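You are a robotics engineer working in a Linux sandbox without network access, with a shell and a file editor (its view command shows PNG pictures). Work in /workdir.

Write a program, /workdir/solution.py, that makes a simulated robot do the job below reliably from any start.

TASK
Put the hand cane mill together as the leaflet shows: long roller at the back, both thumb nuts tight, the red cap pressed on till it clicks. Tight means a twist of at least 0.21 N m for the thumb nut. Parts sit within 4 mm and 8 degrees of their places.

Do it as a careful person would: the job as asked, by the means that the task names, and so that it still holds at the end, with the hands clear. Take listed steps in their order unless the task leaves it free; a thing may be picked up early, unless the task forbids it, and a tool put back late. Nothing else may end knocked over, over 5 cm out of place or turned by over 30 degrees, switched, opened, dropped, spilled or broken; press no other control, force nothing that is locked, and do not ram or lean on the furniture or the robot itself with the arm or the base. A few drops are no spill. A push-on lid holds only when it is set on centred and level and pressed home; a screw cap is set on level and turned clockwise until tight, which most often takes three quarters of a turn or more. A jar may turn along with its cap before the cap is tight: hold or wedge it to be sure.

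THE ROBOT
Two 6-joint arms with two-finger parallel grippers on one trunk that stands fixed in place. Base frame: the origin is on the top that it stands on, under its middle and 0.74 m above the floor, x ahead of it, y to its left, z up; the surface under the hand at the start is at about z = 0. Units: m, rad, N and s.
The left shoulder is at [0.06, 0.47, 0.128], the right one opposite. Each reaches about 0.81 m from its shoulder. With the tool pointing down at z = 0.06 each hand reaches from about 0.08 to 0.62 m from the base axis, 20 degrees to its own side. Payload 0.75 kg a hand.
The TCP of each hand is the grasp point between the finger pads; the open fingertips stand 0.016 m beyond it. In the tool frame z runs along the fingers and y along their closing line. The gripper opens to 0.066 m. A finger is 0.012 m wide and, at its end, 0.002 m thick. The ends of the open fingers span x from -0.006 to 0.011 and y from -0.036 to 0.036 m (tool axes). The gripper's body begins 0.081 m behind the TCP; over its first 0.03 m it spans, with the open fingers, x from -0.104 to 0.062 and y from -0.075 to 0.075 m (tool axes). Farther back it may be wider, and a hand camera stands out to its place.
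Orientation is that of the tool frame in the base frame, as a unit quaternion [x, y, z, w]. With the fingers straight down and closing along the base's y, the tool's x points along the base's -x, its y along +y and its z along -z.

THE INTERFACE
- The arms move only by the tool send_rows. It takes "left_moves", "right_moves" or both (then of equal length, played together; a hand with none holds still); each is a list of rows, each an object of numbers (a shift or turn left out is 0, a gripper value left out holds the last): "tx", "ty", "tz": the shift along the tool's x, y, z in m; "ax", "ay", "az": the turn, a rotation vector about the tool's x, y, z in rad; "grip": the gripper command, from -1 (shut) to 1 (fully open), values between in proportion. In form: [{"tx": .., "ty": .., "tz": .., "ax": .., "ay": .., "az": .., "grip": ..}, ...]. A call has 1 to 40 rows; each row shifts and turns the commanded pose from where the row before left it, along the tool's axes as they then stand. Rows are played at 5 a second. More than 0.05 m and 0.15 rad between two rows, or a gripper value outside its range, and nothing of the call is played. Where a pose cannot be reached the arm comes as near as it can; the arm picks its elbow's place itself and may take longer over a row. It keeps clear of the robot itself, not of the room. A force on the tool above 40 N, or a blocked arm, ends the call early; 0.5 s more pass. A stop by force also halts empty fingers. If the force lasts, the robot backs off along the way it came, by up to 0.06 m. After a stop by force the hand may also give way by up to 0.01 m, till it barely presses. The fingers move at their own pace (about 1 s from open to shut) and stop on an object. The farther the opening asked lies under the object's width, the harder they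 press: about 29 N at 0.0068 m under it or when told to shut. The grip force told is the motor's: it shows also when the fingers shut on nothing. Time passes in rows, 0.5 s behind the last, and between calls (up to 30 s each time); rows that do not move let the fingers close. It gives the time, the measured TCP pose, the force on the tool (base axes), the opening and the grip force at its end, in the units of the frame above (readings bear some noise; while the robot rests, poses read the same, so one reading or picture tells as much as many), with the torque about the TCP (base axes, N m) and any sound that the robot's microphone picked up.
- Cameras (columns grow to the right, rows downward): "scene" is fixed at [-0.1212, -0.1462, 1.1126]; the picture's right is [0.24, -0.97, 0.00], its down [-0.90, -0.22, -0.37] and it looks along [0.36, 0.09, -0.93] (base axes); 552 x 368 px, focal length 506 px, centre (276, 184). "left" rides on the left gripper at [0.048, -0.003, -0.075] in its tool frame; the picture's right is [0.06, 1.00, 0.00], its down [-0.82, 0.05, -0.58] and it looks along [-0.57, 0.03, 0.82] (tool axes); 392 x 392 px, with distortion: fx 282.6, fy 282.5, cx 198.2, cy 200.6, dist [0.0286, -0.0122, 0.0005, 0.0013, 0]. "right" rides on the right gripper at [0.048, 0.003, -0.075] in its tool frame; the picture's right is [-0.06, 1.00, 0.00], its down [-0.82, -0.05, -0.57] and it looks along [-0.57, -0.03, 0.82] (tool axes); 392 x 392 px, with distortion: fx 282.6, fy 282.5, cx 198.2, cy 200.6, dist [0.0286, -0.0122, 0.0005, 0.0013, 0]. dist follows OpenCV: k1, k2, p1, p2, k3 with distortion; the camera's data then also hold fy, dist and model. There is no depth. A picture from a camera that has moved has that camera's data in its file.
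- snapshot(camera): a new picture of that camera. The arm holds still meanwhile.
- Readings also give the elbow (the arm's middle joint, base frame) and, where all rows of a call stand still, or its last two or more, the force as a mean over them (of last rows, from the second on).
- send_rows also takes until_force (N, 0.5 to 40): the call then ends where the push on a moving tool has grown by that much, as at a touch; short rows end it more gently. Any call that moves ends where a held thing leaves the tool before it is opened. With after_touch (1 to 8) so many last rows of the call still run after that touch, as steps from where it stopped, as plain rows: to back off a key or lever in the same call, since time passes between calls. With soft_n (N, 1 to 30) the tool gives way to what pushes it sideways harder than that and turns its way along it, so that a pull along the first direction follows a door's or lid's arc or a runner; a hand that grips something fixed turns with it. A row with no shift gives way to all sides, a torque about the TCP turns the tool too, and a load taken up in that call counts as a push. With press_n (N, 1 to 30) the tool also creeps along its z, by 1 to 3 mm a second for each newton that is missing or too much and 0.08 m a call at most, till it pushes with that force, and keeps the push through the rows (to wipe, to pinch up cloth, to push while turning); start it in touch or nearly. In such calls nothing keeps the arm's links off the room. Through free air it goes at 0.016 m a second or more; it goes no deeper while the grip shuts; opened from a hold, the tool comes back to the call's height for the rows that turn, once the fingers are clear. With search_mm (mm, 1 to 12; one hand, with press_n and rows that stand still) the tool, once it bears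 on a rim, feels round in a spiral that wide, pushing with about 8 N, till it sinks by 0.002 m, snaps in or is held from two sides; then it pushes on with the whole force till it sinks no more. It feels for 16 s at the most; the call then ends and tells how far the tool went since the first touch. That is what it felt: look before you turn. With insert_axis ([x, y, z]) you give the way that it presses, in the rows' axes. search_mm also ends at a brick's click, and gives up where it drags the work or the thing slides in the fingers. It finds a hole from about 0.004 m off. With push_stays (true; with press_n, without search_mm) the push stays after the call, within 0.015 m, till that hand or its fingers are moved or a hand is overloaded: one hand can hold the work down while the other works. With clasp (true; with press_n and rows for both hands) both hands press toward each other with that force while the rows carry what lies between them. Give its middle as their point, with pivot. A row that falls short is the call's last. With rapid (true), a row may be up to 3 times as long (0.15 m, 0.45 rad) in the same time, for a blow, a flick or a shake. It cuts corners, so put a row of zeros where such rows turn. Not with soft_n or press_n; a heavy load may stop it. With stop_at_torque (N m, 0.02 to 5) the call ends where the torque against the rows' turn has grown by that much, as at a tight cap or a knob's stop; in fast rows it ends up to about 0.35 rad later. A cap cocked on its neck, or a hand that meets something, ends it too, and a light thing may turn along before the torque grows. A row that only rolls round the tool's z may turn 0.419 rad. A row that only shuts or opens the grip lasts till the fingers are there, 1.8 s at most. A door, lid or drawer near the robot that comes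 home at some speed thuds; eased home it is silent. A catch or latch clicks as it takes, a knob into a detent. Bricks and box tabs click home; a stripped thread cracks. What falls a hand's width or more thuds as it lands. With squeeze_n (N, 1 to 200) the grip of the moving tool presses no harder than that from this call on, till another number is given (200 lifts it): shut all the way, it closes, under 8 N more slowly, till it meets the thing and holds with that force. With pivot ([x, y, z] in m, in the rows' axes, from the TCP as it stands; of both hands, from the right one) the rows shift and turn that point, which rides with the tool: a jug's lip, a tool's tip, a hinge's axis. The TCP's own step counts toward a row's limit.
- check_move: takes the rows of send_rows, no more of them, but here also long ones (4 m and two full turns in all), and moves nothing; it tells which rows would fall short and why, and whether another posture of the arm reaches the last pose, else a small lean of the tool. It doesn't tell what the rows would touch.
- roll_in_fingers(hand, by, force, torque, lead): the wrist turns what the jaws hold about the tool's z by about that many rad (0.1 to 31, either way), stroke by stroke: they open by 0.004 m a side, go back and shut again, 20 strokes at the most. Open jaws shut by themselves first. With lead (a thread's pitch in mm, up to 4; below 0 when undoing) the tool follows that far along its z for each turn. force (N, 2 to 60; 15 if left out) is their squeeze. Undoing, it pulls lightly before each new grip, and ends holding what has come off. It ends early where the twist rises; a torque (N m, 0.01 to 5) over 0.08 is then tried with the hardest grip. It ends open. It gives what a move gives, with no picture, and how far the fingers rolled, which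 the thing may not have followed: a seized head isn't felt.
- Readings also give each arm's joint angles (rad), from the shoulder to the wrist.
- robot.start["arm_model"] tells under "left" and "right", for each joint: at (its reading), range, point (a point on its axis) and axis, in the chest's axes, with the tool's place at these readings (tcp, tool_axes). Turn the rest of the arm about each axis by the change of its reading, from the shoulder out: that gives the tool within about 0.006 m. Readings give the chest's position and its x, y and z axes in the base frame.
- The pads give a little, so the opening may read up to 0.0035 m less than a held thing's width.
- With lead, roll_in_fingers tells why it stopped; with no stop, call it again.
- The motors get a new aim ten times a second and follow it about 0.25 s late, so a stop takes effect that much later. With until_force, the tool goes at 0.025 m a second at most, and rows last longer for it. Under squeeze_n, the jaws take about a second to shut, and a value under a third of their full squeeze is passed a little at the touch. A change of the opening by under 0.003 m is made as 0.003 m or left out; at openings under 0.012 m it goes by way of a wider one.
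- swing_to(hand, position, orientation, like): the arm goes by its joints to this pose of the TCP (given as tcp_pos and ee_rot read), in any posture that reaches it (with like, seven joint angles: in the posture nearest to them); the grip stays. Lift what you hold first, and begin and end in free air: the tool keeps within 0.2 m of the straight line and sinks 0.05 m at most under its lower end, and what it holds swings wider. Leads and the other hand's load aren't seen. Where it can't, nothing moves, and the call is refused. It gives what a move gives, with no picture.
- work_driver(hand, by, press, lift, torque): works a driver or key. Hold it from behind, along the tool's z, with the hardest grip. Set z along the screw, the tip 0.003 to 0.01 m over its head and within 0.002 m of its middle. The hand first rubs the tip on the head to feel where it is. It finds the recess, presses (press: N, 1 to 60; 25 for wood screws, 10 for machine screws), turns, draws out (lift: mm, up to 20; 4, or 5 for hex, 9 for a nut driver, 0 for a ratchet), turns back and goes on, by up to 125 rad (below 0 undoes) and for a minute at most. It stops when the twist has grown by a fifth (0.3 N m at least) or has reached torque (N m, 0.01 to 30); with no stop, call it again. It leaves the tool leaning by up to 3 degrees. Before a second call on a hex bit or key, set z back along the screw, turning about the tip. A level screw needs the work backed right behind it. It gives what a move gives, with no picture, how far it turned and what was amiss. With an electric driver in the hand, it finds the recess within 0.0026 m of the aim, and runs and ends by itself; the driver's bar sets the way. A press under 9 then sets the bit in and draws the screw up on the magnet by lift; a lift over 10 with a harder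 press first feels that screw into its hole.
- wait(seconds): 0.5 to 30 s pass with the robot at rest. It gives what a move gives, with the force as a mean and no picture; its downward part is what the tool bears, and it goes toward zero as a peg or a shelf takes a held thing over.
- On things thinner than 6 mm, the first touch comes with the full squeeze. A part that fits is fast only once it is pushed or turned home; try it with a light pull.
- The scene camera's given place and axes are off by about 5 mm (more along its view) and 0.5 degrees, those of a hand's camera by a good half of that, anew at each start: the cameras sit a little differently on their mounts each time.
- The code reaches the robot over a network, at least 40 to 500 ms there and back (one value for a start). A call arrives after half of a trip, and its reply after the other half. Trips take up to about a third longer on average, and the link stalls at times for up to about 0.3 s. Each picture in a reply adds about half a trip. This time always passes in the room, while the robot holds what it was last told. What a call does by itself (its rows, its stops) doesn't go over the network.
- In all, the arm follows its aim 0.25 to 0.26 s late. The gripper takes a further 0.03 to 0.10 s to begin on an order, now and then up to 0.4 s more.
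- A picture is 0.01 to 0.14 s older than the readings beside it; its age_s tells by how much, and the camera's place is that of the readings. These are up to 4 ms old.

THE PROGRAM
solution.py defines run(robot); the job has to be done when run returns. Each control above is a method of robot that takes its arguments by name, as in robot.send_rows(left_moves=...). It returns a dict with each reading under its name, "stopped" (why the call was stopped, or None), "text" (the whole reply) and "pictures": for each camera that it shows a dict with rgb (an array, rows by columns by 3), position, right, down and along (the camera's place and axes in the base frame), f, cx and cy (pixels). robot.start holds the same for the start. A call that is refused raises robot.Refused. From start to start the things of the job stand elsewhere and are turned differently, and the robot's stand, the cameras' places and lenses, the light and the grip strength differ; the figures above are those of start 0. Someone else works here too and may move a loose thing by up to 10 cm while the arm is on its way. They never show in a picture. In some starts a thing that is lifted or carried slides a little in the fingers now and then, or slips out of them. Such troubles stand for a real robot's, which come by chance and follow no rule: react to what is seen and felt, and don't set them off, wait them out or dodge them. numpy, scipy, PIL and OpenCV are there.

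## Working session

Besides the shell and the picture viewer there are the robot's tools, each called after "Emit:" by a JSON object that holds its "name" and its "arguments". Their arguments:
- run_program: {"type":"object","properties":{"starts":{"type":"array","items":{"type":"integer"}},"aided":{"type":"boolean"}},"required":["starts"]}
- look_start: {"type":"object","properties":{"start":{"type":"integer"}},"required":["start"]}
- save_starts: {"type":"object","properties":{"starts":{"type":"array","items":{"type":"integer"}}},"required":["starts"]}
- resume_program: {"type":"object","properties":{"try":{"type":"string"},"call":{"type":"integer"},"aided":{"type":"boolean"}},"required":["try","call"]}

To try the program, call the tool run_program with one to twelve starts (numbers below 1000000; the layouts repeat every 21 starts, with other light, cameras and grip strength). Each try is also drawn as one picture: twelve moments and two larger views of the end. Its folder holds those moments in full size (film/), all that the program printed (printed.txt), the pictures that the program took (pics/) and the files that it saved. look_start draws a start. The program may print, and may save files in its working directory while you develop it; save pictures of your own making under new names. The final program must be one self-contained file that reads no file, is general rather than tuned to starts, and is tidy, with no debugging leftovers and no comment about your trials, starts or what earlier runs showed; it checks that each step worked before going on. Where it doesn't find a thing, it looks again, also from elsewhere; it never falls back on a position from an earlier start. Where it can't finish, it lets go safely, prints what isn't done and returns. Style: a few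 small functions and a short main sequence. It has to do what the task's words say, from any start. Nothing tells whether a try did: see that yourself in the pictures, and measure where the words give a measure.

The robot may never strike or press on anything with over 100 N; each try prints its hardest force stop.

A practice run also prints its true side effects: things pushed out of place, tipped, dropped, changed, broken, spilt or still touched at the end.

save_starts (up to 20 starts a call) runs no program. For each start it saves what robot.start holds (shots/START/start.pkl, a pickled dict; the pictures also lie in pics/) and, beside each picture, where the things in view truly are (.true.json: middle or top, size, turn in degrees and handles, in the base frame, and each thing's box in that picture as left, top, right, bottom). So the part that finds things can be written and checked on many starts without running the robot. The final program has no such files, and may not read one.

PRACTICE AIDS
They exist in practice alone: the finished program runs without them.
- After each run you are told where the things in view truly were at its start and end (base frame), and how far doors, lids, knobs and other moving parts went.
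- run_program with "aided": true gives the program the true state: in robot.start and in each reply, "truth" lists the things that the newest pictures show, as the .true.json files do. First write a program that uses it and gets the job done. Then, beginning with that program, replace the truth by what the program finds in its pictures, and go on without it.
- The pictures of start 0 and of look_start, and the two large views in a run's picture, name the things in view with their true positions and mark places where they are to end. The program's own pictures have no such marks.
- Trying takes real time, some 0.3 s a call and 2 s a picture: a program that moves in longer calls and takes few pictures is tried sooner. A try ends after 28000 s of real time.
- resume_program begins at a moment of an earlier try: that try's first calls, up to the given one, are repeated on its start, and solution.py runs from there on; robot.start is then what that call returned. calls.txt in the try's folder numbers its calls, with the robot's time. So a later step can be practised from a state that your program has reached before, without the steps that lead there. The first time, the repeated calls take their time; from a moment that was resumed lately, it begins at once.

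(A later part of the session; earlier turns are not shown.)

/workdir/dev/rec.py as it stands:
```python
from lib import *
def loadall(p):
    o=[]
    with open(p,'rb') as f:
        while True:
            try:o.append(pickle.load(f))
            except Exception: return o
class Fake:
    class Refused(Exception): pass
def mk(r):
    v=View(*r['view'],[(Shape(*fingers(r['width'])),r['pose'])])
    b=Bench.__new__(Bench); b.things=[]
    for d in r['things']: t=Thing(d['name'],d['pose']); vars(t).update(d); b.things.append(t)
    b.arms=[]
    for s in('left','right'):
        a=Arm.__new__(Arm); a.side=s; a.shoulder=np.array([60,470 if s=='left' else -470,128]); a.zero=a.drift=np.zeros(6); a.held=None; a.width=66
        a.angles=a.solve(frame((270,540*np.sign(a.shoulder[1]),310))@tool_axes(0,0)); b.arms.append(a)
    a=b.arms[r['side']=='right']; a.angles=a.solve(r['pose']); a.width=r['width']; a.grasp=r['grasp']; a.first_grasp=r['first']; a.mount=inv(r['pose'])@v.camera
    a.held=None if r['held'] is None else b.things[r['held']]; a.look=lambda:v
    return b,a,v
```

```bash
cd /workdir/dev && export OMP_NUM_THREADS=1 OPENBLAS_NUM_THREADS=1; for a in "24 1080 1105" "25 1410 1450" "25 1555 1599" "27 1085 1115" "27 1335 1370" "28 1058 1090"; do set -- $a; echo "== $a"; python3 cmp.py 032_start$1 $2 $3 cap 'SEEN|down|TROUBLE|ROBOT|PRESS|  cap|PLAN' | cut -c1-130 | head -22; done
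```

```text
== 24 1080 1105
c1082 #260 down 14.3 [-1.0 -1.9 15.5 -0.1 0.1 -0.2] [2.3 -10.1 3.] 
c1083 #260 down 12.1 [-0.6 -1.6 15.5 -0.5 -0.0 0.1] [1.4 -9.9 4.3] 
c1084 #262 SEEN [-0.3 -2.1 14.7 -0.6 -0.0 0.0] 
c1087 #262 down 14.8 [-0.3 0.3 16.9 -0.2 0.1 -0.0] [1.8 -7.7 2.2] 
c1088 #262 down 12.6 [0.0 0.3 13.4 -0.1 -0.0 -0.0] [0.1 -1.7 4.3] 
c1089 #262 down 10.4 [-0.8 1.0 9.1 0.1 0.0 0.0] [-0.8 1. 1.5] 
c1090 #262 down 8.2 [-0.7 0.7 7.8 0.2 0.0 0.0] [-0.7 5.2 0.4] 
c1091 #262 down 2 [-0.8 0.0 5.6 -0.3 -0.2 -0.1] [1.6 -8.1 4.8] 
c1092 #262 down -0.2 [-0.3 -0.7 5.4 -0.5 -0.4 -0.1] [-1.4 6.6 6.4] 
c1093 #264 SEEN [-0.9 1.4 6.6 -1.2 -0.9 0.4] 
c1102 #265 ROBOT send_rows heard: snap 
c1102 #265 PRESS 18 [0. 0.8 21.2] [169.7 -45.8 181.1] 
c1104 #265 cap [] 
== 25 1410 1450
c1413 #334 SEEN [-1.7 -1.2 28.2 0.3 -1.0 -0.1] 
c1416 #334 down 14.5 [0.1 1.1 16.4 0. -0.0 0.1] [3.8 -8.7 2.7] 
c1417 #334 down 12.3 [0.2 1.0 16.4 -0.2 -0.1 0.1] [-3.3 6. 4.4] 
c1418 #336 SEEN [0.1 1.2 16.7 -0.1 -0.2 0.0] 
c1422 #336 down 14.8 [-0.0 0.5 17.3 -0.4 -0.2 -0.1] [4.9 -8.8 1.5] 
c1423 #336 down 12.6 [0.5 0.1 16.7 -0.2 -0.3 -0.0] [-3.2 7.4 3.7] 
c1424 #338 SEEN [0.4 0.3 16.8 -0.2 -0.3 -0.1] 
c1427 #338 down 14.8 [1.2 -1.5 14.4 -0.2 -0.2 -0.1] [3.7 -7.5 8.7] 
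c1428 #338 down 12.6 [0.2 -0.9 13.4 -0.0 -0.0 -0.0] [4.8 -9.9 2.4] 
c1429 #338 down 10.4 [-0.5 -0.7 12.2 -0.1 0.1 -0.0] [3.5 -9. 2.4] 
c1430 #338 down 8.2 [-0.8 -0.2 10.8 -0.0 -0.0 -0.1] [4.2 -9.5 2.9] 
c1431 #340 SEEN [-0.9 -0.5 10.3 -0.2 -0.1 -0.0] 
c1436 #340 down 12.2 [0.7 0.4 10.6 -0.0 -0.0 -0.] [1.1 -3.1 5.5] 
c1437 #340 down 10.0 [-0.0 0.3 10.4 -0.0 -0.0 -0.1] [1.1 -3.7 7.8] 
c1438 #340 down 7.8 [0.9 -0.9 9.9 -0.3 -0.5 -0.1] [2.6 -4. 10.1] 
c1439 #342 SEEN [0.6 -0.5 9.5 -0.6 -0.5 0.0] 
c1442 #342 down 9.3 [-0.7 0.1 9.7 0.0 -0.1 0.0] [-2.6 4.7 2.8] 
c1443 #342 down 7.1 [-0.5 -0.8 9.7 -0.1 -0.1 0.0] [0.4 -0.8 5.9] 
c1444 #344 SEEN [-0.5 -0.4 9.9 0.0 -0.2 -0.0] 
c1448 #344 down 12.8 [0.4 1.6 14.5 -0.1 -0.1 0.1] [4.2 -10.2 3.] 
c1449 #344 down 10.6 [1.5 0.4 13.8 -0.4 -0.3 0.2] [-0.7 1.1 2.7] 
c1450 #346 SEEN [1.6 -0.2 13.6 -0.5 -0.2 0.1] 
== 25 1555 1599
c1557 #373 down 13.8 [0.2 0.3 13.8 -0.0 -0.0 -0.1] [0.7 0.6 3.] 
c1558 #373 down 11.6 [-0.4 0.7 12.6 0.1 0.2 -0.1] [1.8 3.2 6.8] 
c1559 #373 down 9.4 [-0.9 2. 11.7 0.3 0.3 -0.1] [1.7 4.8 8.4] 
c1560 #375 SEEN [0.6 0.0 11.7 -13.5 -13.5 0.0] 
c1568 #375 down 14.8 [2.0 -1.2 13.2 -0.4 -0.3 0.] [0.1 0.6 3.] 
c1569 #375 down 12.6 [0.6 -0.9 12.1 -0.2 -0.1 0.3] [0.2 0.2 5.2] 
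c1570 #375 down 10.4 [1.7 0.3 12.4 -0. 0.2 -0.1] [-0.6 1.2 6.7] 
c1571 #375 down 8.2 [-0.4 0.6 11.0 0.3 0.3 -0.0] [1.8 4.8 9.2] 
c1572 #377 SEEN [-1.7 1.3 9.9 -0.0 -0.1 0.0] 
c1577 #377 down 11.0 [2.9 -0.6 10.5 0.1 -0.2 0.0] [-2.4 -1.2 1.5] 
c1578 #377 down 8.8 [2.8 -0.7 10.0 -0.1 -0.2 0.1] [-0.4 -0.2 3.] 
c1579 #377 down 2 [2.7 -0.6 3.1 0.2 -0.0 0.0] [-0.5 1. 3.1] 
c1580 #377 down -0.2 [2.0 -0.1 2.1 0.3 0.2 -0.0] [0.4 2.9 4.4] 
c1581 #377 down -2.4 [1.6 0.6 1.6 0.5 0.4 -0.0] [1. 2.1 7.5] 
c1582 #379 SEEN [0.9 0.2 1.2 0.6 0.5 -0.2] 
c1590 #380 PRESS 18 [0.1 0.1 19.2] [309.0 -24.4 183.2] 
c1592 #380 cap [] 
c1596 #381 ROBOT send_rows heard: snap 
c1596 #381 PRESS 24 [0.3 -1.9 25.2] [310.1 -22.6 182.4] 
c1598 #381 cap [] 
== 27 1085 1115
c1088 #266 down 14.8 [2.4 -0.5 15.2 -0.3 -0.3 -0.1] [3.2 -5.7 8.9] 
c1089 #266 down 12.6 [1.4 -1.1 12.4 -0.3 -0.2 -0.2] [2. -5.7 2.7] 
c1090 #266 down 10.4 [0.6 -0.0 10.8 -0. -0.0 -0.2] [3.8 -12. 3.4] 
c1091 #266 down 8.2 [0.5 0.2 10.8 -0.1 -0.1 -0.3] [3.5 -10.9 3.1] 
c1092 #268 SEEN [-1.0 2.6 12.4 13.8 7.7 -0.3] 
c1098 #268 down 14.8 [0.0 -1.2 16.5 -0.4 -0.3 -0.0] [1.5 -7. 1.1] 
c1099 #268 down 12.6 [0.2 -0.9 15.9 -0.4 -0.3 0.0] [0.9 -2.6 9.2] 
c1100 #270 SEEN [0.0 -0.4 15.5 -0.2 -0.4 -0.1] 
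c1103 #270 down 13.9 [0.4 -0.5 15.4 0.0 0. 0.0] [-0.6 0.5 5.4] 
c1104 #270 down 11.7 [0.5 -0.4 15.2 -0.3 -0.3 0.1] [3.3 -8.8 2.9] 
c1105 #272 SEEN [0.7 -0.1 15.4 -0.4 -0.3 0.2] 
c1108 #272 down 14.8 [0.8 -0.4 15.5 -0.1 -0.0 -0.2] [1.7 -1.9 5.9] 
c1109 #272 down 12.6 [1.5 -0.8 15.5 -0.3 -0.2 -0.1] [0.7 -2.3 7.5] 
c1110 #274 SEEN [1.2 -1.4 15.2 -0.4 -0.2 -0.1] 
c1114 #274 down 14.8 [-2.5 0.7 16.2 -0.3 -0.2 0.0] [2.3 -8.7 2.] 
c1115 #274 down 12.6 [-1.2 -0.9 15.6 -0.8 -0.2 -0.0] [-1.3 4.7 2.6] 
== 27 1335 1370
c1342 #340 SEEN [3.3 -2.1 22.5 0.1 0.4 0.7] 
c1346 #340 down 12.5 [1.4 2.0 13.8 0.7 -0.2 0.2] [2.3 3.9 10.4] 
c1347 #340 down 10.3 [0.7 1.7 13.6 0.7 0.0 0.0] [0.4 0.7 7.9] 
c1348 #342 SEEN [0.3 1.6 13.8 0.2 -0.0 0.1] 
c1353 #342 down 14.8 [0.7 -0.8 15.6 -0.3 0.1 0.0] [-2. -5. -1.2] 
c1354 #342 down 12.6 [0.1 -1.0 13.1 -0.3 0.1 0.0] [2.8 8.2 1.9] 
c1355 #342 down 10.4 [-0.4 -0.8 12.0 -0.3 0.1 0.0] [2.9 6.7 1.7] 
c1356 #342 down 8.2 [-0.1 -0.3 10.0 -0.0 0.1 -0.0] [2.1 5.7 2.7] 
c1357 #342 down 2 [0.5 1.0 5.2 0.3 -0.0 0.0] [-0.1 2.8 10.8] 
c1358 #342 down -0.2 [0.5 1.3 5.1 0.7 -0.0 0.1] [-0.2 2.3 13.] 
c1359 #344 SEEN [0.8 0.7 6.0 0.6 -0.1 0.0] 
c1367 #345 ROBOT send_rows heard: snap 
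c1367 #345 PRESS 18 [0.2 1.6 20.6] [232.1 -12.9 180.9] 
c1369 #345 cap [] 
== 28 1058 1090
c1058 #251 SEEN [3.0 -0.5 23.8 -0.4 -0.6 0.0] 
c1062 #251 down 14.8 [0.8 -0.7 17.7 -0.2 -0.5 0.0] [-0.4 0.2 13.6] 
c1063 #253 SEEN [-0.3 0.5 18.8 -0.5 -0.7 0.5] 
c1067 #253 down 14.8 [-1.8 0.7 12.7 0.1 0.4 0.1] [-1.7 0.3 3.3] 
c1068 #253 down 12.6 [-1.6 0.8 11.5 0.1 0.4 -0.1] [-0.4 1.3 3.2] 
c1069 #253 down 10.4 [-1.3 0.9 10.0 0.2 0.2 -0.2] [0.7 -1.1 8.7] 
c1070 #253 down 8.2 [-1.2 0.8 9.8 0.1 -0.0 -0.0] [0.4 0.9 13.5] 
c1071 #255 SEEN [-2.2 0.7 9.8 0.1 -0.1 -0.0] 
c1076 #255 down 10.9 [-1.7 0.9 12.2 -0.0 -0.4 0.] [2.2 -2.3 2.5] 
c1077 #255 down 8.7 [-1.9 0.8 10.3 0.2 -0.3 -0.1] [-1.7 5.2 7.] 
c1078 #255 ROBOT send_rows heard: snap 
c1078 #255 down 2 [-2. 1.2 8.9 0. -0.5 -0.1] [-2.8 6.7 17.6] 
c1079 #257 SEEN [-1.9 1.2 8.7 -0.0 -0.6 -0.1] 
c1084 #257 down 7.3 [-2.0 1.8 9.0 -0.0 -0.0 -0.0] [1.1 -0.4 2.9] 
c1085 #257 down 2 [-1.8 1.6 8.8 -0.1 -0.7 -0.0] [-1.3 5.7 17.6] 
c1086 #259 SEEN [-1.8 1.6 8.4 -0.4 -1.0 0.] 
```

```bash
cd /workdir; wc -l src/*; ls dev; cat src/e_arm.py
```

```text
   83 src/a_geometry.py
  166 src/b_shapes.py
   90 src/c_parts.py
  184 src/d_vision.py
  192 src/e_arm.py
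  188 src/f_bench.py
  191 src/g_finding.py
  157 src/h_explore.py
  134 src/i_plan.py
  276 src/j_hands.py
  229 src/k_job.py
 1890 total
M.pkl
__pycache__
an1.py
an10.py
an11.py
an12.py
an13.py
an14.py
an15.py
an2.py
an20.py
an21.py
an22.py
an23.py
an3.py
an30.py
an4.py
an5.py
an6.py
an7.py
an8.py
an9.py
base.py
build.py
chk.pkl
cmp.py
d.sh
dims.py
dry.py
dry2.py
dry3.py
dry4.py
dry5.py
exp_bush.py
exp_nut.py
fing.pkl
footcal.py
footcal2.py
footcal3.py
fr.py
grips.py
jt.py
jt2.py
kin.py
l.sh
lay.py
lib.py
lib_old.py
m1.py
m2.py
m3.py
meas.py
mont.py
piv.py
piv2.py
piv3.py
piv4.py
plantest.py
plot.py
proto.py
proto2.py
rec.py
s.sh
s2_bush.pkl
s2_cal.pkl
s2_plate.pkl
s2_roll.pkl
s2_spacer.pkl
sq.py
stiff.py
stub.sh
studs.py
sv.py
t1.py
t10.py
t11.py
t12.py
t13.py
t14.py
t15.py
t16.py
t17.py
t18.py
t19.py
t2.py
t20.py
t21.py
t22.py
t23.py
t3.py
t30.py
t4.py
t5.py
t6.py
t7.py
t8.py
t9.py
tt.py
vis.py


# ---------------------------------------------------------------- arms

LINKS = np.array([[0, 0, 0], [60, 0, 300], [0, 0, 300], [0, 0, 0], [0, 0, 0], [0, 0, 200]])
AXES = np.eye(3)[[2, 1, 1, 2, 1, 2]]
LOWEST = np.array([-2.9, -1.7, 0.42, -2.9, 0.3, -2.9])
HIGHEST = np.array([2.9, 1.15, 2.95, 2.9, 2.14, 2.9])
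OPEN = 66
PAD = np.array([3, 0, 13])


def swivel(turn):
    """A turn about the tool's x and y that leaves the fingertips where they are."""
    return frame(PAD, (*turn, 0)) @ frame(-PAD)


class Arm:
    """One arm. Its poses are true ones; the offsets of its joint readings and their friction are allowed for."""

    def __init__(self, robot, side):
        self.robot, self.side = robot, side
        self.shoulder = np.array([60, 470 if side == 'left' else -470, 128])
        self.zero, self.shift, self.way, self.clicks = np.zeros(6), np.zeros(3), np.ones(6), 0
        self.read(robot.start)
        self.aim, self.drift = self.pose, np.zeros(6)
        self.mount = inv(self.pose) @ camera_pose(robot.start['pictures'][side])
        self.held = self.grasp = self.first_grasp = None

    def chain(self, angles):
        """The frames of the six joints, and of the tool."""
        poses = [frame(self.shoulder)]
        for angle, axis, link in zip(angles, AXES, LINKS):
            poses.append(poses[-1] @ frame(turn=axis * angle))
            poses[-1][:3, 3] += poses[-1][:3, :3] @ link
        return poses

    def forward(self, angles):
        return self.chain(angles)[-1]

    def solve(self, pose):
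        """Joint angles for a tool pose, elbow up; None beyond the arm's length."""
        wrist = pose[:3, 3] - LINKS[5, 2] * pose[:3, 2] - self.shoulder
        upper, fore, kink = norm(LINKS[1]), LINKS[2, 2], np.arctan2(LINKS[1, 0], LINKS[1, 2])
        cosine = (wrist @ wrist - upper ** 2 - fore ** 2) / (2 * upper * fore)
        if abs(cosine) > 1:
            return None
        bend, waist = np.arccos(cosine), np.arctan2(wrist[1], wrist[0])
        lift = np.arctan2(norm(wrist[:2]), wrist[2]) - np.arctan2(fore * np.sin(bend), upper + fore * cosine) - kink
        rest = inv(spin(waist) @ frame(turn=(0, lift + bend + kink, 0))) @ pose
        return np.array([waist, lift, bend + kink, np.arctan2(rest[1, 2], rest[0, 2]), tilt_of(rest),
                         np.arctan2(rest[2, 1], -rest[2, 0])])

    def base_room(self, pose):
        """How far the hand is from the zone round the arm's own base that the robot keeps it out of."""
        points = apply(pose, [(0, 39, -94), (0, -39, -94), (0, 31, -33), (0, -31, -33)]) - [*self.shoulder[:2], 52]
        return (norm(np.maximum(points, [-np.inf, -np.inf, 0]), axis=1) - [152, 152, 142, 142]).min()

    def reaches(self, pose, margin=0):
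        angles = self.solve(pose)
        return (angles is not None and ((angles > LOWEST + margin) & (angles < HIGHEST - margin)).all()
                and self.base_room(pose) > 0)

    @property
    def joints(self):
        return self.angles + self.zero

    @property
    def pose(self):
        return self.forward(self.joints)

    @property
    def load(self):
        """The pose of the thing in the fingers."""
        return self.pose @ self.grasp

    @property
    def holding(self):
        return self.held is not None and self.width > self.held.hold.width - 6

    @property
    def lowest(self):
        return min(apply(pose, shape.points)[:, 2].min() for shape, pose in self.bodies(self.joints))

    def camera(self, angles, errors):
        """Where the camera is at the given readings if joints, shoulder and camera are off by further errors."""
        return frame(errors[6:9]) @ self.forward(angles + self.zero + errors[:6]) @ swivel(errors[9:]) @ self.mount

    def correct(self, errors):
        self.zero, self.mount = self.zero + errors[:6], swivel(errors[9:]) @ self.mount
        self.shift, self.shoulder, self.aim = self.shift + errors[6:9], self.shoulder + errors[6:9], frame(errors[6:9]) @ self.aim

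    def read(self, reply):
        pose = frame(np.array(reply[self.side + '_tcp_pos']) * 1000 + self.shift,
                     Rotation.from_quat(reply[self.side + '_ee_rot']).as_rotvec())
        self.angles = self.solve(pose)
        self.width = reply[self.side + '_grip_width'] * 1000
        self.force, self.twist = np.array(reply[self.side + '_contact_force']), reply[self.side + '_torque'][2]
        self.clicks += any(sound in str(reply.get('heard')) for sound in ('click', 'snap'))
        self.reply = reply

    def lag(self, angles, way):
        """How far each joint's aim must lead the joint to move it the given way, against weight and friction."""
        poses = self.chain(angles)
        elbow, wrist, tool = (apply(inv(poses[1]), poses[k][:3, 3])[0] / 1000 for k in (2, 3, 6))
        load = 0.9 * elbow + wrist + 0.5 * tool
        sag = np.array([0, -23 * load, -16 * (wrist + 0.5 * tool - 1.5 * elbow), 0, -20 * (tool - wrist), 0])
        friction = np.array([2.3, 4 + 12 * abs(load), 7.3, 2.3, 3.8, 2])
        return (sag + way * friction) / 1000 + self.drift

    def send(self, aims, **options):
        """Plays rows through the given aims of the tool. False if the robot stopped short."""
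        rows = []
        for aim in aims:
            step = np.round(gap(self.aim, aim) * [.001, .001, .001, 1, 1, 1], 8)
            rows.append(dict(zip(('tx', 'ty', 'tz', 'ax', 'ay', 'az'), map(float, step))))
            self.aim = aim
        for first in range(0, len(rows), 40):
            self.read(self.robot.send_rows(**{self.side + '_moves': rows[first:first + 40]}, **options))
            if self.reply['stopped'] or 'out of reach' in self.reply['text']:
                self.rezero()
                return False
        return True

    def rezero(self):
        """Gives the robot a known aim that leaves the arm where it is."""
        self.aim, self.drift = self.forward(self.angles + self.lag(self.angles, 0) - self.drift), np.zeros(6)
        self.read(self.robot.swing_to(hand=self.side, position=((self.aim[:3, 3] - self.shift) / 1000).tolist(),
                                      orientation=Rotation.from_matrix(self.aim[:3, :3]).as_quat().tolist(),
                                      like=self.reply[self.side + '_joint angles']))

    def follow(self, path, pace=30, free=True):
        """Moves through joint angles at about pace mm a row. In free air it learns from where it ends."""
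        here, lead, aims = self.joints, self.solve(self.aim) - self.angles, []
        moved = np.zeros(6, bool)
        for there in path:
            change = there - here
            rows = int(max(norm(gap(self.forward(here), self.forward(there))[:3]) / pace,
                           abs(change).sum() / (0.004 * pace))) + 1
            turning = (change * self.way > 4e-4) | (abs(change) > 15e-4)
            moved |= turning
            self.way = np.where(turning, np.sign(change), self.way)
            for k in range(1, rows + 1):
                angles = np.where(moved, here + change * k / rows - self.zero, self.angles)
                aims.append(self.forward(angles + np.where(moved, self.lag(angles, self.way), lead)))
            here = there
        if not self.send(aims + 2 * aims[-1:]):
            raise Trouble('the %s arm stopped short' % self.side)
        if free:
            self.drift += 0.4 * moved * (self.solve(self.aim) - self.angles - self.lag(self.angles, self.way))

    def line(self, goal, start=None):
        """Joint angles along the straight way to a pose."""
        start = self.pose if start is None else start
        step = gap(start, goal)
        count = int(max(norm(step[:3]) / 15, norm(step[3:]) / 0.1)) + 1
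        path = [self.solve(start @ nudge(step * k / count)) for k in range(1, count + 1)]
        if any(angles is None for angles in path):
            raise Trouble('a pose is out of reach')
        return path

    def move(self, goal, pace=8, free=True):
        self.follow(self.line(goal), pace, free)

    def roll(self, by, step, **options):
        """Turns the wrist alone, clockwise as seen from behind it. False if the robot stopped short."""
        count = int(abs(by) / step) + 1
        return self.send([self.aim @ spin(by * k / count) for k in range(1, count + 1)], **options)

    def press(self, newtons):
        """Pushes straight down for some seconds, and eases off."""
        self.read(self.robot.send_rows(**{self.side + '_moves': [{}] * 20}, press_n=newtons,
                                       insert_axis=(-self.pose[2, :3]).tolist()))
        log('  PRESS', newtons, self.force, self.pose[:3, 3])
        self.rezero()

    def grip(self, width, newtons=200):
        row = {'grip': float(np.clip(2 * width / OPEN - 1, -1, 1))}
        self.read(self.robot.send_rows(**{self.side + '_moves': [row]}, squeeze_n=newtons))

    def bodies(self, angles, width=None):
        """The arm's links and its load as (shape, pose)."""
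        poses = self.chain(angles)
        parts = [(hand(round(width or self.width)), poses[6]), (UPPER_ARM, poses[2] @ frame(-LINKS[1])),
                 (FOREARM, poses[3] @ frame(-LINKS[2]))]
        return parts + [(self.held.shape, poses[6] @ self.grasp)] if self.held else parts

    def look(self):
        picture = self.robot.snapshot(camera=self.side)['pictures'][self.side]
        view = View(picture, self.pose @ self.mount, [(Shape(*fingers(self.width)), self.pose)])
        view.arm, view.angles = self, self.angles
        return view
```

```bash
cd /workdir; cat src/j_hands.py
```

```text
# ---------------------------------------------------------------- looking closely

def square_hole(top):
    return Shape(rod((13, 0), (13, top), cue=UNSEEN), rod((1, 0), (1, 1)), marks=[(square(10.5, top), DARK)])


def square_end(top):
    corners = [(np.array([corner, corner * [1, 1, 0] + [0, 0, 88]]), ANY) for corner in square(10, top - 1)]
    return Shape(Solid(np.r_[square(9.9, 87), square(9.9, top - 1), square(8, top)]), marks=[(square(9, top), ANY), *corners])


# The turns to try, as step and end in degrees: first for a part's outline, then for its square alone.
UNSURE_TURNS = {'plate': (180, 360), 'gear': (10, 30), 'drive gear': (10, 30)}
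SQUARES = {'gear': (square_hole(15), 30), 'drive gear': (square_hole(24), 30),
           'short roller': (square_end(104), 5), 'long roller': (square_end(128.5), 5)}
SLIDES = np.array([nudge((x, 0, z, 0, swing * DEG, 0)) for x in range(-5, 6) for z in np.arange(-4.5, 17, 1.5)
                   for swing in np.arange(-6, 6.1, 1.5)])


def sight(bench, arm, thing, span, sigma):
    """Corrects a loose thing's pose from a new picture; the first one also settles which way it is turned."""
    view, screens, unsure = arm.look(), bench.standing(thing), not (thing.known or thing.swings)
    guesses = turns(thing.pose, *UNSURE_TURNS[thing.name]) if unsure and thing.name in UNSURE_TURNS else [thing.pose]
    found = max((refit(view, thing.shape, guess, span, sigma, screens) for guess in guesses), key=lambda found: found.quality)
    log('SIGHT', thing.name, round(found.quality, 2), found.count, found.pose[:3, 3] - thing.pose[:3, 3])
    if found.quality < (0.3 if thing.name in ROLLERS else 0.36):
        thing.give_up()
    thing.pose, thing.known = found.pose, True
    if unsure and thing.name in SQUARES:
        shape, step = SQUARES[thing.name]
        log('SQUARE', np.array([evidence([view], shape, pose, screens) for pose in turns(thing.pose, step, 90)]).round(1))
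        thing.pose = max(turns(thing.pose, step, 90), key=lambda pose: evidence([view], shape, pose, screens))


def check_load(bench, arm, view):
    """Corrects where the thing sits in the fingers, in which it may slide and swing. False if that doesn't show."""
    thing, pad, screens = arm.held, arm.pose @ frame(PAD), bench.standing()
    if not arm.holding:
        raise Trouble('the %s left the fingers' % thing.name)

    def refine(guess):
        return fit([view], thing.shape, guess, (1.2, .3, 1.2, .01, .03, .03), pad, spans=(4, 3, 2, 2), screens=screens)

    def merit(other):
        change = gap(pad, other.pose @ inv(found.pose) @ pad)
        return other.quality - 0.003 * norm(change[:3]) - 0.005 * min(30, norm(change[3:]) / DEG)

    found = refine(arm.pose @ arm.first_grasp)
    for good, swings in ((0.6, range(-26, 27, 13)), (0.45, range(-91, 92, 13))):
        if found.quality < good:
            hinges = [pad @ frame(turn=(0, swing * DEG, 0)) for swing in swings]
            other = max((refine(guess) for hinge in hinges for guess in search(
                view, thing.shape, hinge @ inv(pad) @ arm.load, hinge @ SLIDES @ inv(hinge), 3, screens)), key=merit)
            log('  alt', round(found.quality, 2), round(other.quality, 2), gap(pad, other.pose @ inv(found.pose) @ pad) / UNITS)
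            if merit(other) > found.quality + 0.06:
                found, arm.first_grasp = other, inv(arm.pose) @ other.pose
    log('LOAD', thing.name, round(found.quality, 2), gap(pad, found.pose @ inv(arm.load) @ pad) / UNITS, round(arm.width, 1))
    arm.grasp = inv(arm.pose) @ found.pose
    return found.quality > 0.38


def check_mill(bench, arm, view, span):
    """Corrects where the mill stands, if enough of it shows."""
    screens = [(thing.shape, arm.load if thing is arm.held else thing.pose) for thing in bench.things
               if not thing.fitted and thing is not bench.foot]
    found = refit(view, bench.mill(), bench.foot.pose, span, (2, 2, 1.5, .008, .008, .008), screens)
    log('MILL', round(found.quality, 2), found.count, gap(bench.foot.pose, found.pose) / UNITS)
    if found.count > 80:
        if found.quality < 0.3:
            bench.foot.give_up()
        bench.move_mill(found.pose)


def watch(bench, arm, place, span=10):
    """Looks at the load and at the mill, and tells where the load is from its place."""
    view = arm.look()
    check_mill(bench, arm, view, span)
    shown, end = check_load(bench, arm, view), bench.foot.pose @ place @ inv(arm.grasp)
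    log('SEEN', gap(bench.foot.pose @ place, arm.load) / UNITS)
    if not (shown and arm.reaches(end) and clearance(arm.bodies(arm.solve(end))[:3], bench.standing() + FIXTURES) > -2):
        raise Trouble('the %s has shifted too far in the fingers' % arm.held.name)
    return gap(bench.foot.pose @ place, arm.load)


# ---------------------------------------------------------------- taking

def approach(bench, plan, goal):
    """Brings an open hand over the thing, and plans anew if that turns out to stand otherwise than was thought."""
    for _ in range(4):
        arm, thing = plan.arm, plan.thing
        log('PLAN', thing.name, arm.side, round(plan.cost, 1), 'lean', round(180 - tilt_of(plan.grasp) / DEG), thing.middle)
        before = thing.pose
        bench.park(bench.other(arm))
        arm.grip(opening(thing, 34))
        bench.travel(arm, above(thing.pose @ plan.grip, 50))
        sight(bench, arm, thing, 25, (6, 6, 1.5, .012, .012, .1))
        if norm(thing.pose[:3, 3] - before[:3, 3]) < 10 and norm(gap(before, thing.pose)[3:]) < 5 * DEG:
            return plan
        plan = plan_move(bench, thing, goal)
        if not plan.arm:
            break
    raise Trouble('no way to take the %s to its place' % thing.name)


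def close_on(bench, plan):
    """Lowers the fingers round the thing, checking where it is on the way, and shuts them."""
    arm, thing = plan.arm, plan.thing
    arm.grip(opening(thing, 14))
    clear = min(40, thing.top - apply(thing.pose @ plan.grip, PAD)[2] + 11)
    for height, pace, sigma in ((clear, 10, 2), (0, 4, 1)):
        arm.move(above(thing.pose @ plan.grip, height), pace)
        sight(bench, arm, thing, 8, (sigma, sigma, 1.2, .007, .007, .04))
    for tries_left in (2, 1, 0):
        miss = gap(frame(PAD), inv(arm.pose) @ thing.pose @ plan.grip @ frame(PAD))
        if norm(miss[:3]) < 1.3 or not tries_left:
            break
        arm.move(thing.pose @ plan.grip, 2)
    log('miss', miss / UNITS)
    miss *= [1, 0, 1, 0, 1, not thing.hold.flats]
    arm.held, arm.grasp = thing, frame(PAD) @ nudge(miss) @ frame(-PAD) @ plan.grasp
    arm.first_grasp = arm.grasp
    arm.grip(0)


def lift_clear(bench, arm):
    """Raises the hand straight up till its load is well free of everything."""
    rise = next((rise for rise in range(0, 150, 10)
                 if clearance([(arm.held.shape, above(arm.load, rise))], bench.standing()) > 0), 0)
    arm.move(above(arm.pose, rise + 35), 6, free=False)


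def take(bench, plan, goal):
    """Picks a thing up; a roller that lies swings upright between the fingers. Returns the plan that was followed."""
    plan = approach(bench, plan, goal)
    arm, thing = plan.arm, plan.thing
    close_on(bench, plan)
    if thing.swings:
        arc = [hinged(thing, plan.grasp, part) for part in np.linspace(0, 1, 10)]
        arm.grip(0, newtons=6)
        arm.follow([angles for a, b in zip(arc, arc[1:]) for angles in arm.line(b, a)], 5, free=False)
        arm.grip(0)
    lift_clear(bench, arm)
    check_load(bench, arm, arm.look())
    if thing.name in ROLLERS and arm.width > thing.hold.width + 1:
        raise Trouble('the fingers hold the roller by its corners')
    return plan


# ---------------------------------------------------------------- placing

def bring(arm, seat, offset, free):
    """Moves the load to an offset from its seat, given in upright axes on the seat, and tells where it got to."""
    axes = seat if tilt_of(seat) < 0.1 else frame(seat[:3, 3])
    arm.move(axes @ frame(offset) @ inv(axes) @ seat @ inv(arm.grasp), 3, free)
    return gap(axes, arm.load @ inv(seat) @ axes)


def hover(arm, seat, spot, free):
    for _ in range(3):
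        at = bring(arm, seat, spot, free)
        log('  over', np.array(spot), at / UNITS)
        if norm(at[:2] - spot[:2]) < 0.8:
            break
    return at


def descend(arm, seat, at, ledges):
    """Lowers the load till it stands, in short and gentle steps where it may catch."""
    track, height, stride = at[:2], at[2], 24
    while height > -6:
        before, near = at[2], [0] + [ledge for ledge in ledges if ledge < height + 4]
        height = max([height - stride] + [min(ledge + 2, height - 2.2) for ledge in near])
        at = bring(arm, seat, (*track, height), free=False)
        log('  down', round(height, 1), at / UNITS, arm.force)
        lag, caught = at[2] - height, before - at[2] < 0.8 or any(-3 < at[2] - ledge < 1 for ledge in ledges)
        if lag > 6 or caught and (lag > 2.3 or lag > 1.3 and arm.force[2] > 8):
            break
        stride = 3 if lag > 2 else 24
    return at


def insert(bench, arm, place, ledges, depth=4):
    """Works the load down to within depth of its place on the foot, pecking where it catches on a ledge."""
    height, lead = ledges[0] + 4, np.zeros(2)
    for peck in range(14):
        seat = bench.foot.pose @ place
        aside = 0.55 * np.sqrt(max(0, peck - 1)) * np.array([np.cos(2.4 * peck), np.sin(2.4 * peck)])
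        start = hover(arm, seat, (*aside + lead, height), height > ledges[0])
        end = descend(arm, seat, start, ledges)
        at = watch(bench, arm, place)
        if at[2] < depth:
            log('IN', arm.held.name, 'pecks', peck + 1)
            return
        lead, rise = np.clip(0.7 * lead + 0.3 * (start - end)[:2], -1.5, 1.5), 3.5 + 20 * norm(at[3:5])
        height = at[2] + rise
        arm.move(above(arm.pose, rise), 3, free=False)
    raise Trouble('the %s does not go in' % arm.held.name)


def let_go(arm):
    """Opens the fingers and draws them up past the thing, which it returns."""
    thing, pose = arm.held, arm.load
    arm.grip(opening(thing, 8))
    thing.pose, thing.known, arm.held = pose, False, None
    arm.move(above(arm.pose, min(45, thing.top - arm.lowest + 15)), 5, free=False)
    return thing


def set_down(bench, arm, seat):
    """Puts the load on the table."""
    bench.travel(arm, above(seat, 16) @ inv(arm.grasp))
    check_load(bench, arm, arm.look())
    descend(arm, seat, hover(arm, seat, (0, 0, 6), True), [])
    thing = let_go(arm)
    sight(bench, arm, thing, 15, (3, 3, 2, .02, .02, .05))


def put_aside(bench, arm):
    """Sets the load down on the free spot that is easiest to get to: upright if it can, else as it hangs."""
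    lift_clear(bench, arm)
    check_load(bench, arm, arm.look())
    thing, obstacles, spots = arm.held, bench.standing() + FIXTURES, free_spots(bench, arm.held)[:20]
    for attitude in (np.eye(4), arm.load):
        seats = [resting(thing.shape, spin(turn * DEG) @ attitude, spot) for spot in spots for turn in range(0, 360, 30)]
        plan = cheapest(Plan(effort(arm, [seat @ inv(arm.grasp)], 45, opening(thing, 8), obstacles), seat=seat)
                        for seat in roomy(bench, thing, seats))
        if plan.cost < np.inf:
            bench.park(bench.other(arm))
            return set_down(bench, arm, plan.seat)
    raise Trouble('no room to put the %s down' % thing.name)


def shift(bench, thing, goal):
    """Moves a loose thing to a goal on the table."""
    log('SHIFT', thing.name, thing.middle)
    plan = plan_move(bench, thing, goal)
    if not plan.arm:
        raise Trouble('no way to move the %s' % thing.name)
    plan = take(bench, plan, goal)
    set_down(bench, plan.arm, plan.seat)


def make_room(bench, thing):
    """Moves the neighbour that is most in the way of taking a thing, if there is one; True if so."""
    neighbours = [other for other in bench.loose() if other is not thing and norm(other.middle - thing.middle) < 150]
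    costs = [cheapest(takings(bench, thing, other)).cost for other in neighbours]
    if not neighbours or min(costs) + 6 >= cheapest(takings(bench, thing)).cost:
        return False
    neighbour = neighbours[np.argmin(costs)]
    shift(bench, neighbour, on_table(bench, [spot for spot in free_spots(bench, neighbour) if norm(spot - thing.middle) > 130][:6]))
    return True


def hand_over(bench, thing, goal, limit):
    """Stands a thing where it is easier to take on, or first lays it down where it can be stood up; True if it can."""
    spots = free_spots(bench, thing)
    stop = stopover(bench, thing, [on_table(bench, [spot]) for spot in spots[:12]], goal, limit - 3)
    if not stop and limit == np.inf and (thing.upturned or thing.lying and not thing.swings):
        stops = [on_its_side(bench, spot, turn * DEG) for spot in spots[:5] for turn in range(0, 360, 45)]
        stop = stopover(bench, thing, stops, on_table(bench, spots[:3]), limit)
    if stop:
        shift(bench, thing, stop)
    return bool(stop)


def fetch(bench, things, goal):
    """Takes the handiest of some things, after moving it or a neighbour if that is needed. Returns the plan."""
    for _ in range(5):
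        plan = cheapest(plan_move(bench, thing, goal) for thing in things)
        if plan.cost < 20 or not (make_room(bench, plan.thing) or hand_over(bench, plan.thing, goal, plan.cost)):
            if plan.arm:
                return take(bench, plan, goal)
            break
    raise Trouble('no way to take the %s to its place' % things[0].name)
```

```bash
cd /workdir; cat src/k_job.py
```

```text
# ---------------------------------------------------------------- putting parts on

THREAD_PITCH = 1.25
FREE_RUN = 28
TIGHT = 0.36


def slip_on(bench, arm, place, ledges):
    """Lowers a part into its place, lets it go, and checks that it sits there."""
    insert(bench, arm, place, ledges)
    thing = let_go(arm)
    view = arm.look()
    check_mill(bench, arm, view, 10)
    seat = bench.foot.pose @ place
    found = refit(view, thing.shape, seat, 8, (1.5, 1.5, 2, .02, .02, .06), bench.standing(thing))
    thing.pose, miss = found.pose, gap(seat, found.pose)
    log('RESULT', thing.name, round(found.quality, 2), miss / UNITS, tr(thing.name))
    if found.quality < 0.25 or norm(miss[:3]) > 3.5 or norm(miss[3:5]) > 5 * DEG:
        raise Trouble('the %s does not sit in its place' % thing.name)
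    return thing


def wrist_range(bench, arm):
    """The wrist's angles between which the hand can roll where it is."""
    obstacles = bench.obstacles(arm)

    def free(angle):
        angles = np.r_[arm.joints[:5], angle]
        return clearance(arm.bodies(angles)[:1], obstacles) > 3 and arm.base_room(arm.forward(angles)) > 0

    return [[arm.angles[5], *itertools.takewhile(free, np.linspace(arm.angles[5], end, 30))][-1] for end in (-2.75, 2.75)]


def grip_anew(arm, angle, sink):
    """Lets the nut go, rolls back to a wrist angle, and holds it again, lightly."""
    arm.grip(opening(arm.held, 9))
    arm.send([arm.aim @ frame((0, 0, sink))])
    arm.roll(angle - arm.angles[5], 0.41)
    arm.grip(opening(arm.held, -4))


def tighten(arm):
    """Turns on in small steps till the twist is well over what is asked for; False if it stays low."""
    arm.grip(0)
    twists = []
    while len(twists) < 14 and max(twists, default=0) < TIGHT:
        arm.roll(0.05, 0.1)
        twists.append(arm.twist)
    log('TIGHTEN', np.array(twists))
    return np.median(twists[-3:]) > TIGHT - 0.08


def screw_on(bench, arm, place, ledges):
    """Sets a nut on its stud, runs it down in strokes of the wrist, slowly toward the end, and tightens it."""
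    insert(bench, arm, place, ledges, depth=11.5)
    (first, last), turned = wrist_range(bench, arm), 0
    log('RANGE', first, last)
    arm.rezero()
    arm.send([arm.aim @ frame((0, 0, 3))])
    while turned < 2 * FREE_RUN and last - first > 1:
        fast, before = turned < FREE_RUN - 1, arm.angles[5]
        free = arm.roll(min(last - before, FREE_RUN - turned if fast else np.inf), 0.41 if fast else 0.1, stop_at_torque=0.15)
        stroke = arm.angles[5] - before
        turned += stroke
        log('  stroke', round(turned, 1), free, arm.twist, arm.force, tr('nut'))
        if free or last - arm.angles[5] < 0.7:
            grip_anew(arm, first, stroke * THREAD_PITCH / (2 * np.pi))
        if not free and tighten(arm):
            if turned < FREE_RUN / 2:
                print('A nut is tight before it is down on the plate.')
            return let_go(arm)
    raise Trouble('the nut does not get tight')


def plan_press(bench, thing, top):
    """The handiest arm and tool pose for putting the ends of the shut fingers on a point of a thing."""
    obstacles = bench.standing(thing) + FIXTURES
    poses = [frame(top) @ tool_axes(heading * DEG, lean) @ frame((-3.2 - 4 * np.sign(lean), 0, -FINGER[0][4]))
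             for heading in range(0, 360, 15) for lean in LEANS]
    return min(itertools.product(bench.arms, poses), key=lambda pair: effort(pair[0], [pair[1]], 22, 0, obstacles))


def press_on(bench, arm, place, ledges):
    """Sets the cap on its pin, and presses on it with shut fingers till it clicks."""
    insert(bench, arm, place, ledges, depth=7.5)
    cap = let_go(arm)
    arm, pose = plan_press(bench, cap, apply(bench.foot.pose @ place, (0, 0, cap.shape.height + 2)))
    touch, clicks = inv(bench.foot.pose) @ pose, arm.clicks
    bench.park(bench.other(arm))
    arm.grip(0)
    bench.travel(arm, above(pose, 20))
    for newtons in (18, 24, 28, 30):
        check_mill(bench, arm, arm.look(), 20)
        arm.move(above(bench.foot.pose @ touch, 9), 4)
        arm.move(bench.foot.pose @ touch, 2, free=False)
        arm.press(newtons)
        arm.move(above(arm.pose, 22), 4, free=False)
        log('  cap', tr('cap'))
        if arm.clicks > clicks:
            return cap
    raise Trouble('the cap does not click')


# ---------------------------------------------------------------- the job

# Where a kind of part goes on the foot, the heights over that at which it may catch, its turns, and how it is put on.
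Step = namedtuple('Step', 'name spots height ledges turns put', defaults=(None, slip_on))
STEPS = [Step('cup', [CUP_SEAT], 16, [14]),
         Step('bush', BEARINGS, 16.5, [13.5]),
         Step('short roller', BEARINGS[1:], 21, [57.4, 18, 13], range(15, 360, 30)),
         Step('long roller', BEARINGS[:1], 21, [57.4, 18, 13], range(0, 360, 90)),
         Step('spacer', STUDS, 30, [91]),
         Step('plate', [(0, PLATE_Y)], 99, [50.5, 26, 22, 10.6], [0]),
         Step('nut', STUDS, 107, [14, 7], put=screw_on),
         Step('drive gear', BEARINGS[:1], 109.7, [51.3, 39.8], range(0, 360, 90)),
         Step('gear', BEARINGS[1:], 109.7, [15.3, 11.8], range(15, 360, 30)),
         Step('crank', BEARINGS[:1], 133.7, [27.3, 15.8], [0]),
         Step('cap', BEARINGS[:1], 150, [11], put=press_on)]


def fitted_at(bench, names, place):
    """The part with one of the names that has been put on the foot over or under a place, if any."""
    return next((thing for thing in bench.things if thing.fitted and thing.name in names
                 and norm((inv(bench.foot.pose) @ thing.pose - place)[:2, 3]) < 10), None)


def empty_places(bench, step):
    places = [frame((*spot, step.height)) for spot in step.spots]
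    return [place for place in places if not fitted_at(bench, [step.name], place)]


def seats_for(bench, step, thing):
    """The poses that a thing may take on the mill; a gear's square hole has to match its roller's square."""
    for place in empty_places(bench, step):
        base = bench.foot.pose @ place
        for seat in [base @ spin(turn * DEG) for turn in step.turns] if step.turns else upright(thing, base):
            if step.name != 'gear' or abs(wrap(yaw_of(inv(fitted_at(bench, ROLLERS, place).pose) @ seat), np.pi / 2)) < 15 * DEG:
                yield seat


def carry_over(bench, arm, place, rise):
    """Brings the load over its place. The plate would hide the mill from there, so it goes a little past it first."""
    goal = above(bench.foot.pose @ place, rise) @ inv(arm.grasp)
    for past in (75, 55, 40) if arm.held.name == 'plate' else ():
        stop = frame(-past * unit(goal[:3, 0] * [1, 1, 0])) @ goal
        if arm.reaches(stop) and clearance(arm.bodies(arm.solve(stop)), bench.obstacles(arm)) > 8:
            bench.travel(arm, stop)
            watch(bench, arm, place, 20)
            break
    bench.travel(arm, above(bench.foot.pose @ place, rise) @ inv(arm.grasp))
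    watch(bench, arm, place, 20)


def fit_part(bench, step):
    """Puts one part of a step on the mill; one that is on the foot but not in its place comes first."""
    things = bench.loose(step.name)
    amiss = [thing for thing in things if bench.foot.shape.distance(apply(inv(bench.foot.pose), [thing.middle]) * [1, 1, 0])[0] < 5]
    plan = fetch(bench, amiss or things, Goal(partial(seats_for, bench, step), step.ledges[0] + 15, step.put is screw_on))
    arm, place = plan.arm, inv(bench.foot.pose) @ plan.seat
    carry_over(bench, arm, place, step.ledges[0] + 12)
    thing = step.put(bench, arm, place, step.ledges)
    thing.pose, thing.fitted = bench.foot.pose @ place, True


def recover(bench):
    """Finds what has been lost, and empties the hands."""
    for arm in bench.arms:
        if arm.held:
            arm.grip(0)
        if arm.held and not arm.holding:
            arm.held.pose, arm.held.lost = frame(arm.load[:3, 3] * [1, 1, 0]), True
            arm.held = None
            bench.lift(arm, 165)
            arm.grip(OPEN)
    for thing in [thing for thing in bench.things if thing.lost]:
        look_again(bench, thing)
    for arm in bench.arms:
        if arm.held:
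            put_aside(bench, arm)


def carry_out(bench, step):
    """Puts all parts of a step on the mill, starting afresh after trouble."""
    for _ in range(len(step.spots) + 7):
        try:
            recover(bench)
            log('=====', step.name, checkpoint(bench))
            fit_part(bench, step)
        except (Trouble, bench.robot.Refused) as trouble:
            print('Trouble with the %s: %s.' % (step.name, trouble))
            log('TROUBLE', trouble)
        if not empty_places(bench, step):
            return
    raise Lost('the %s is not in its place' % step.name)


def release(arm):
    """Lowers the load till it stands on whatever is under it, and lets it go."""
    seat = resting(arm.held.shape, arm.load, apply(arm.load, arm.held.shape.core) * [1, 1, 0])
    with suppress(Trouble):
        descend(arm, seat, (arm.load - seat)[:3, 3], range(0, 150, 5))
    let_go(arm)


def withdraw(bench):
    """Sets down what a hand still holds, and takes both hands clear."""
    for arm in bench.arms:
        for action in (partial(put_aside, bench), release):
            with suppress(Trouble, bench.robot.Refused):
                if arm.held:
                    action(arm)
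    for arm in bench.arms:
        with suppress(Trouble, bench.robot.Refused):
            bench.park(arm)


def run(robot):
    bench, steps = Bench(robot), list(STEPS)
    try:
        explore(bench)
        while steps:
            carry_out(bench, steps[0])
            steps.pop(0)
        print('The mill is put together.')
    except (Lost, Trouble, robot.Refused) as trouble:
        print('Stopped: %s. Not done: %s.' % (trouble, ', '.join(step.name for step in steps)))
    withdraw(bench)
```

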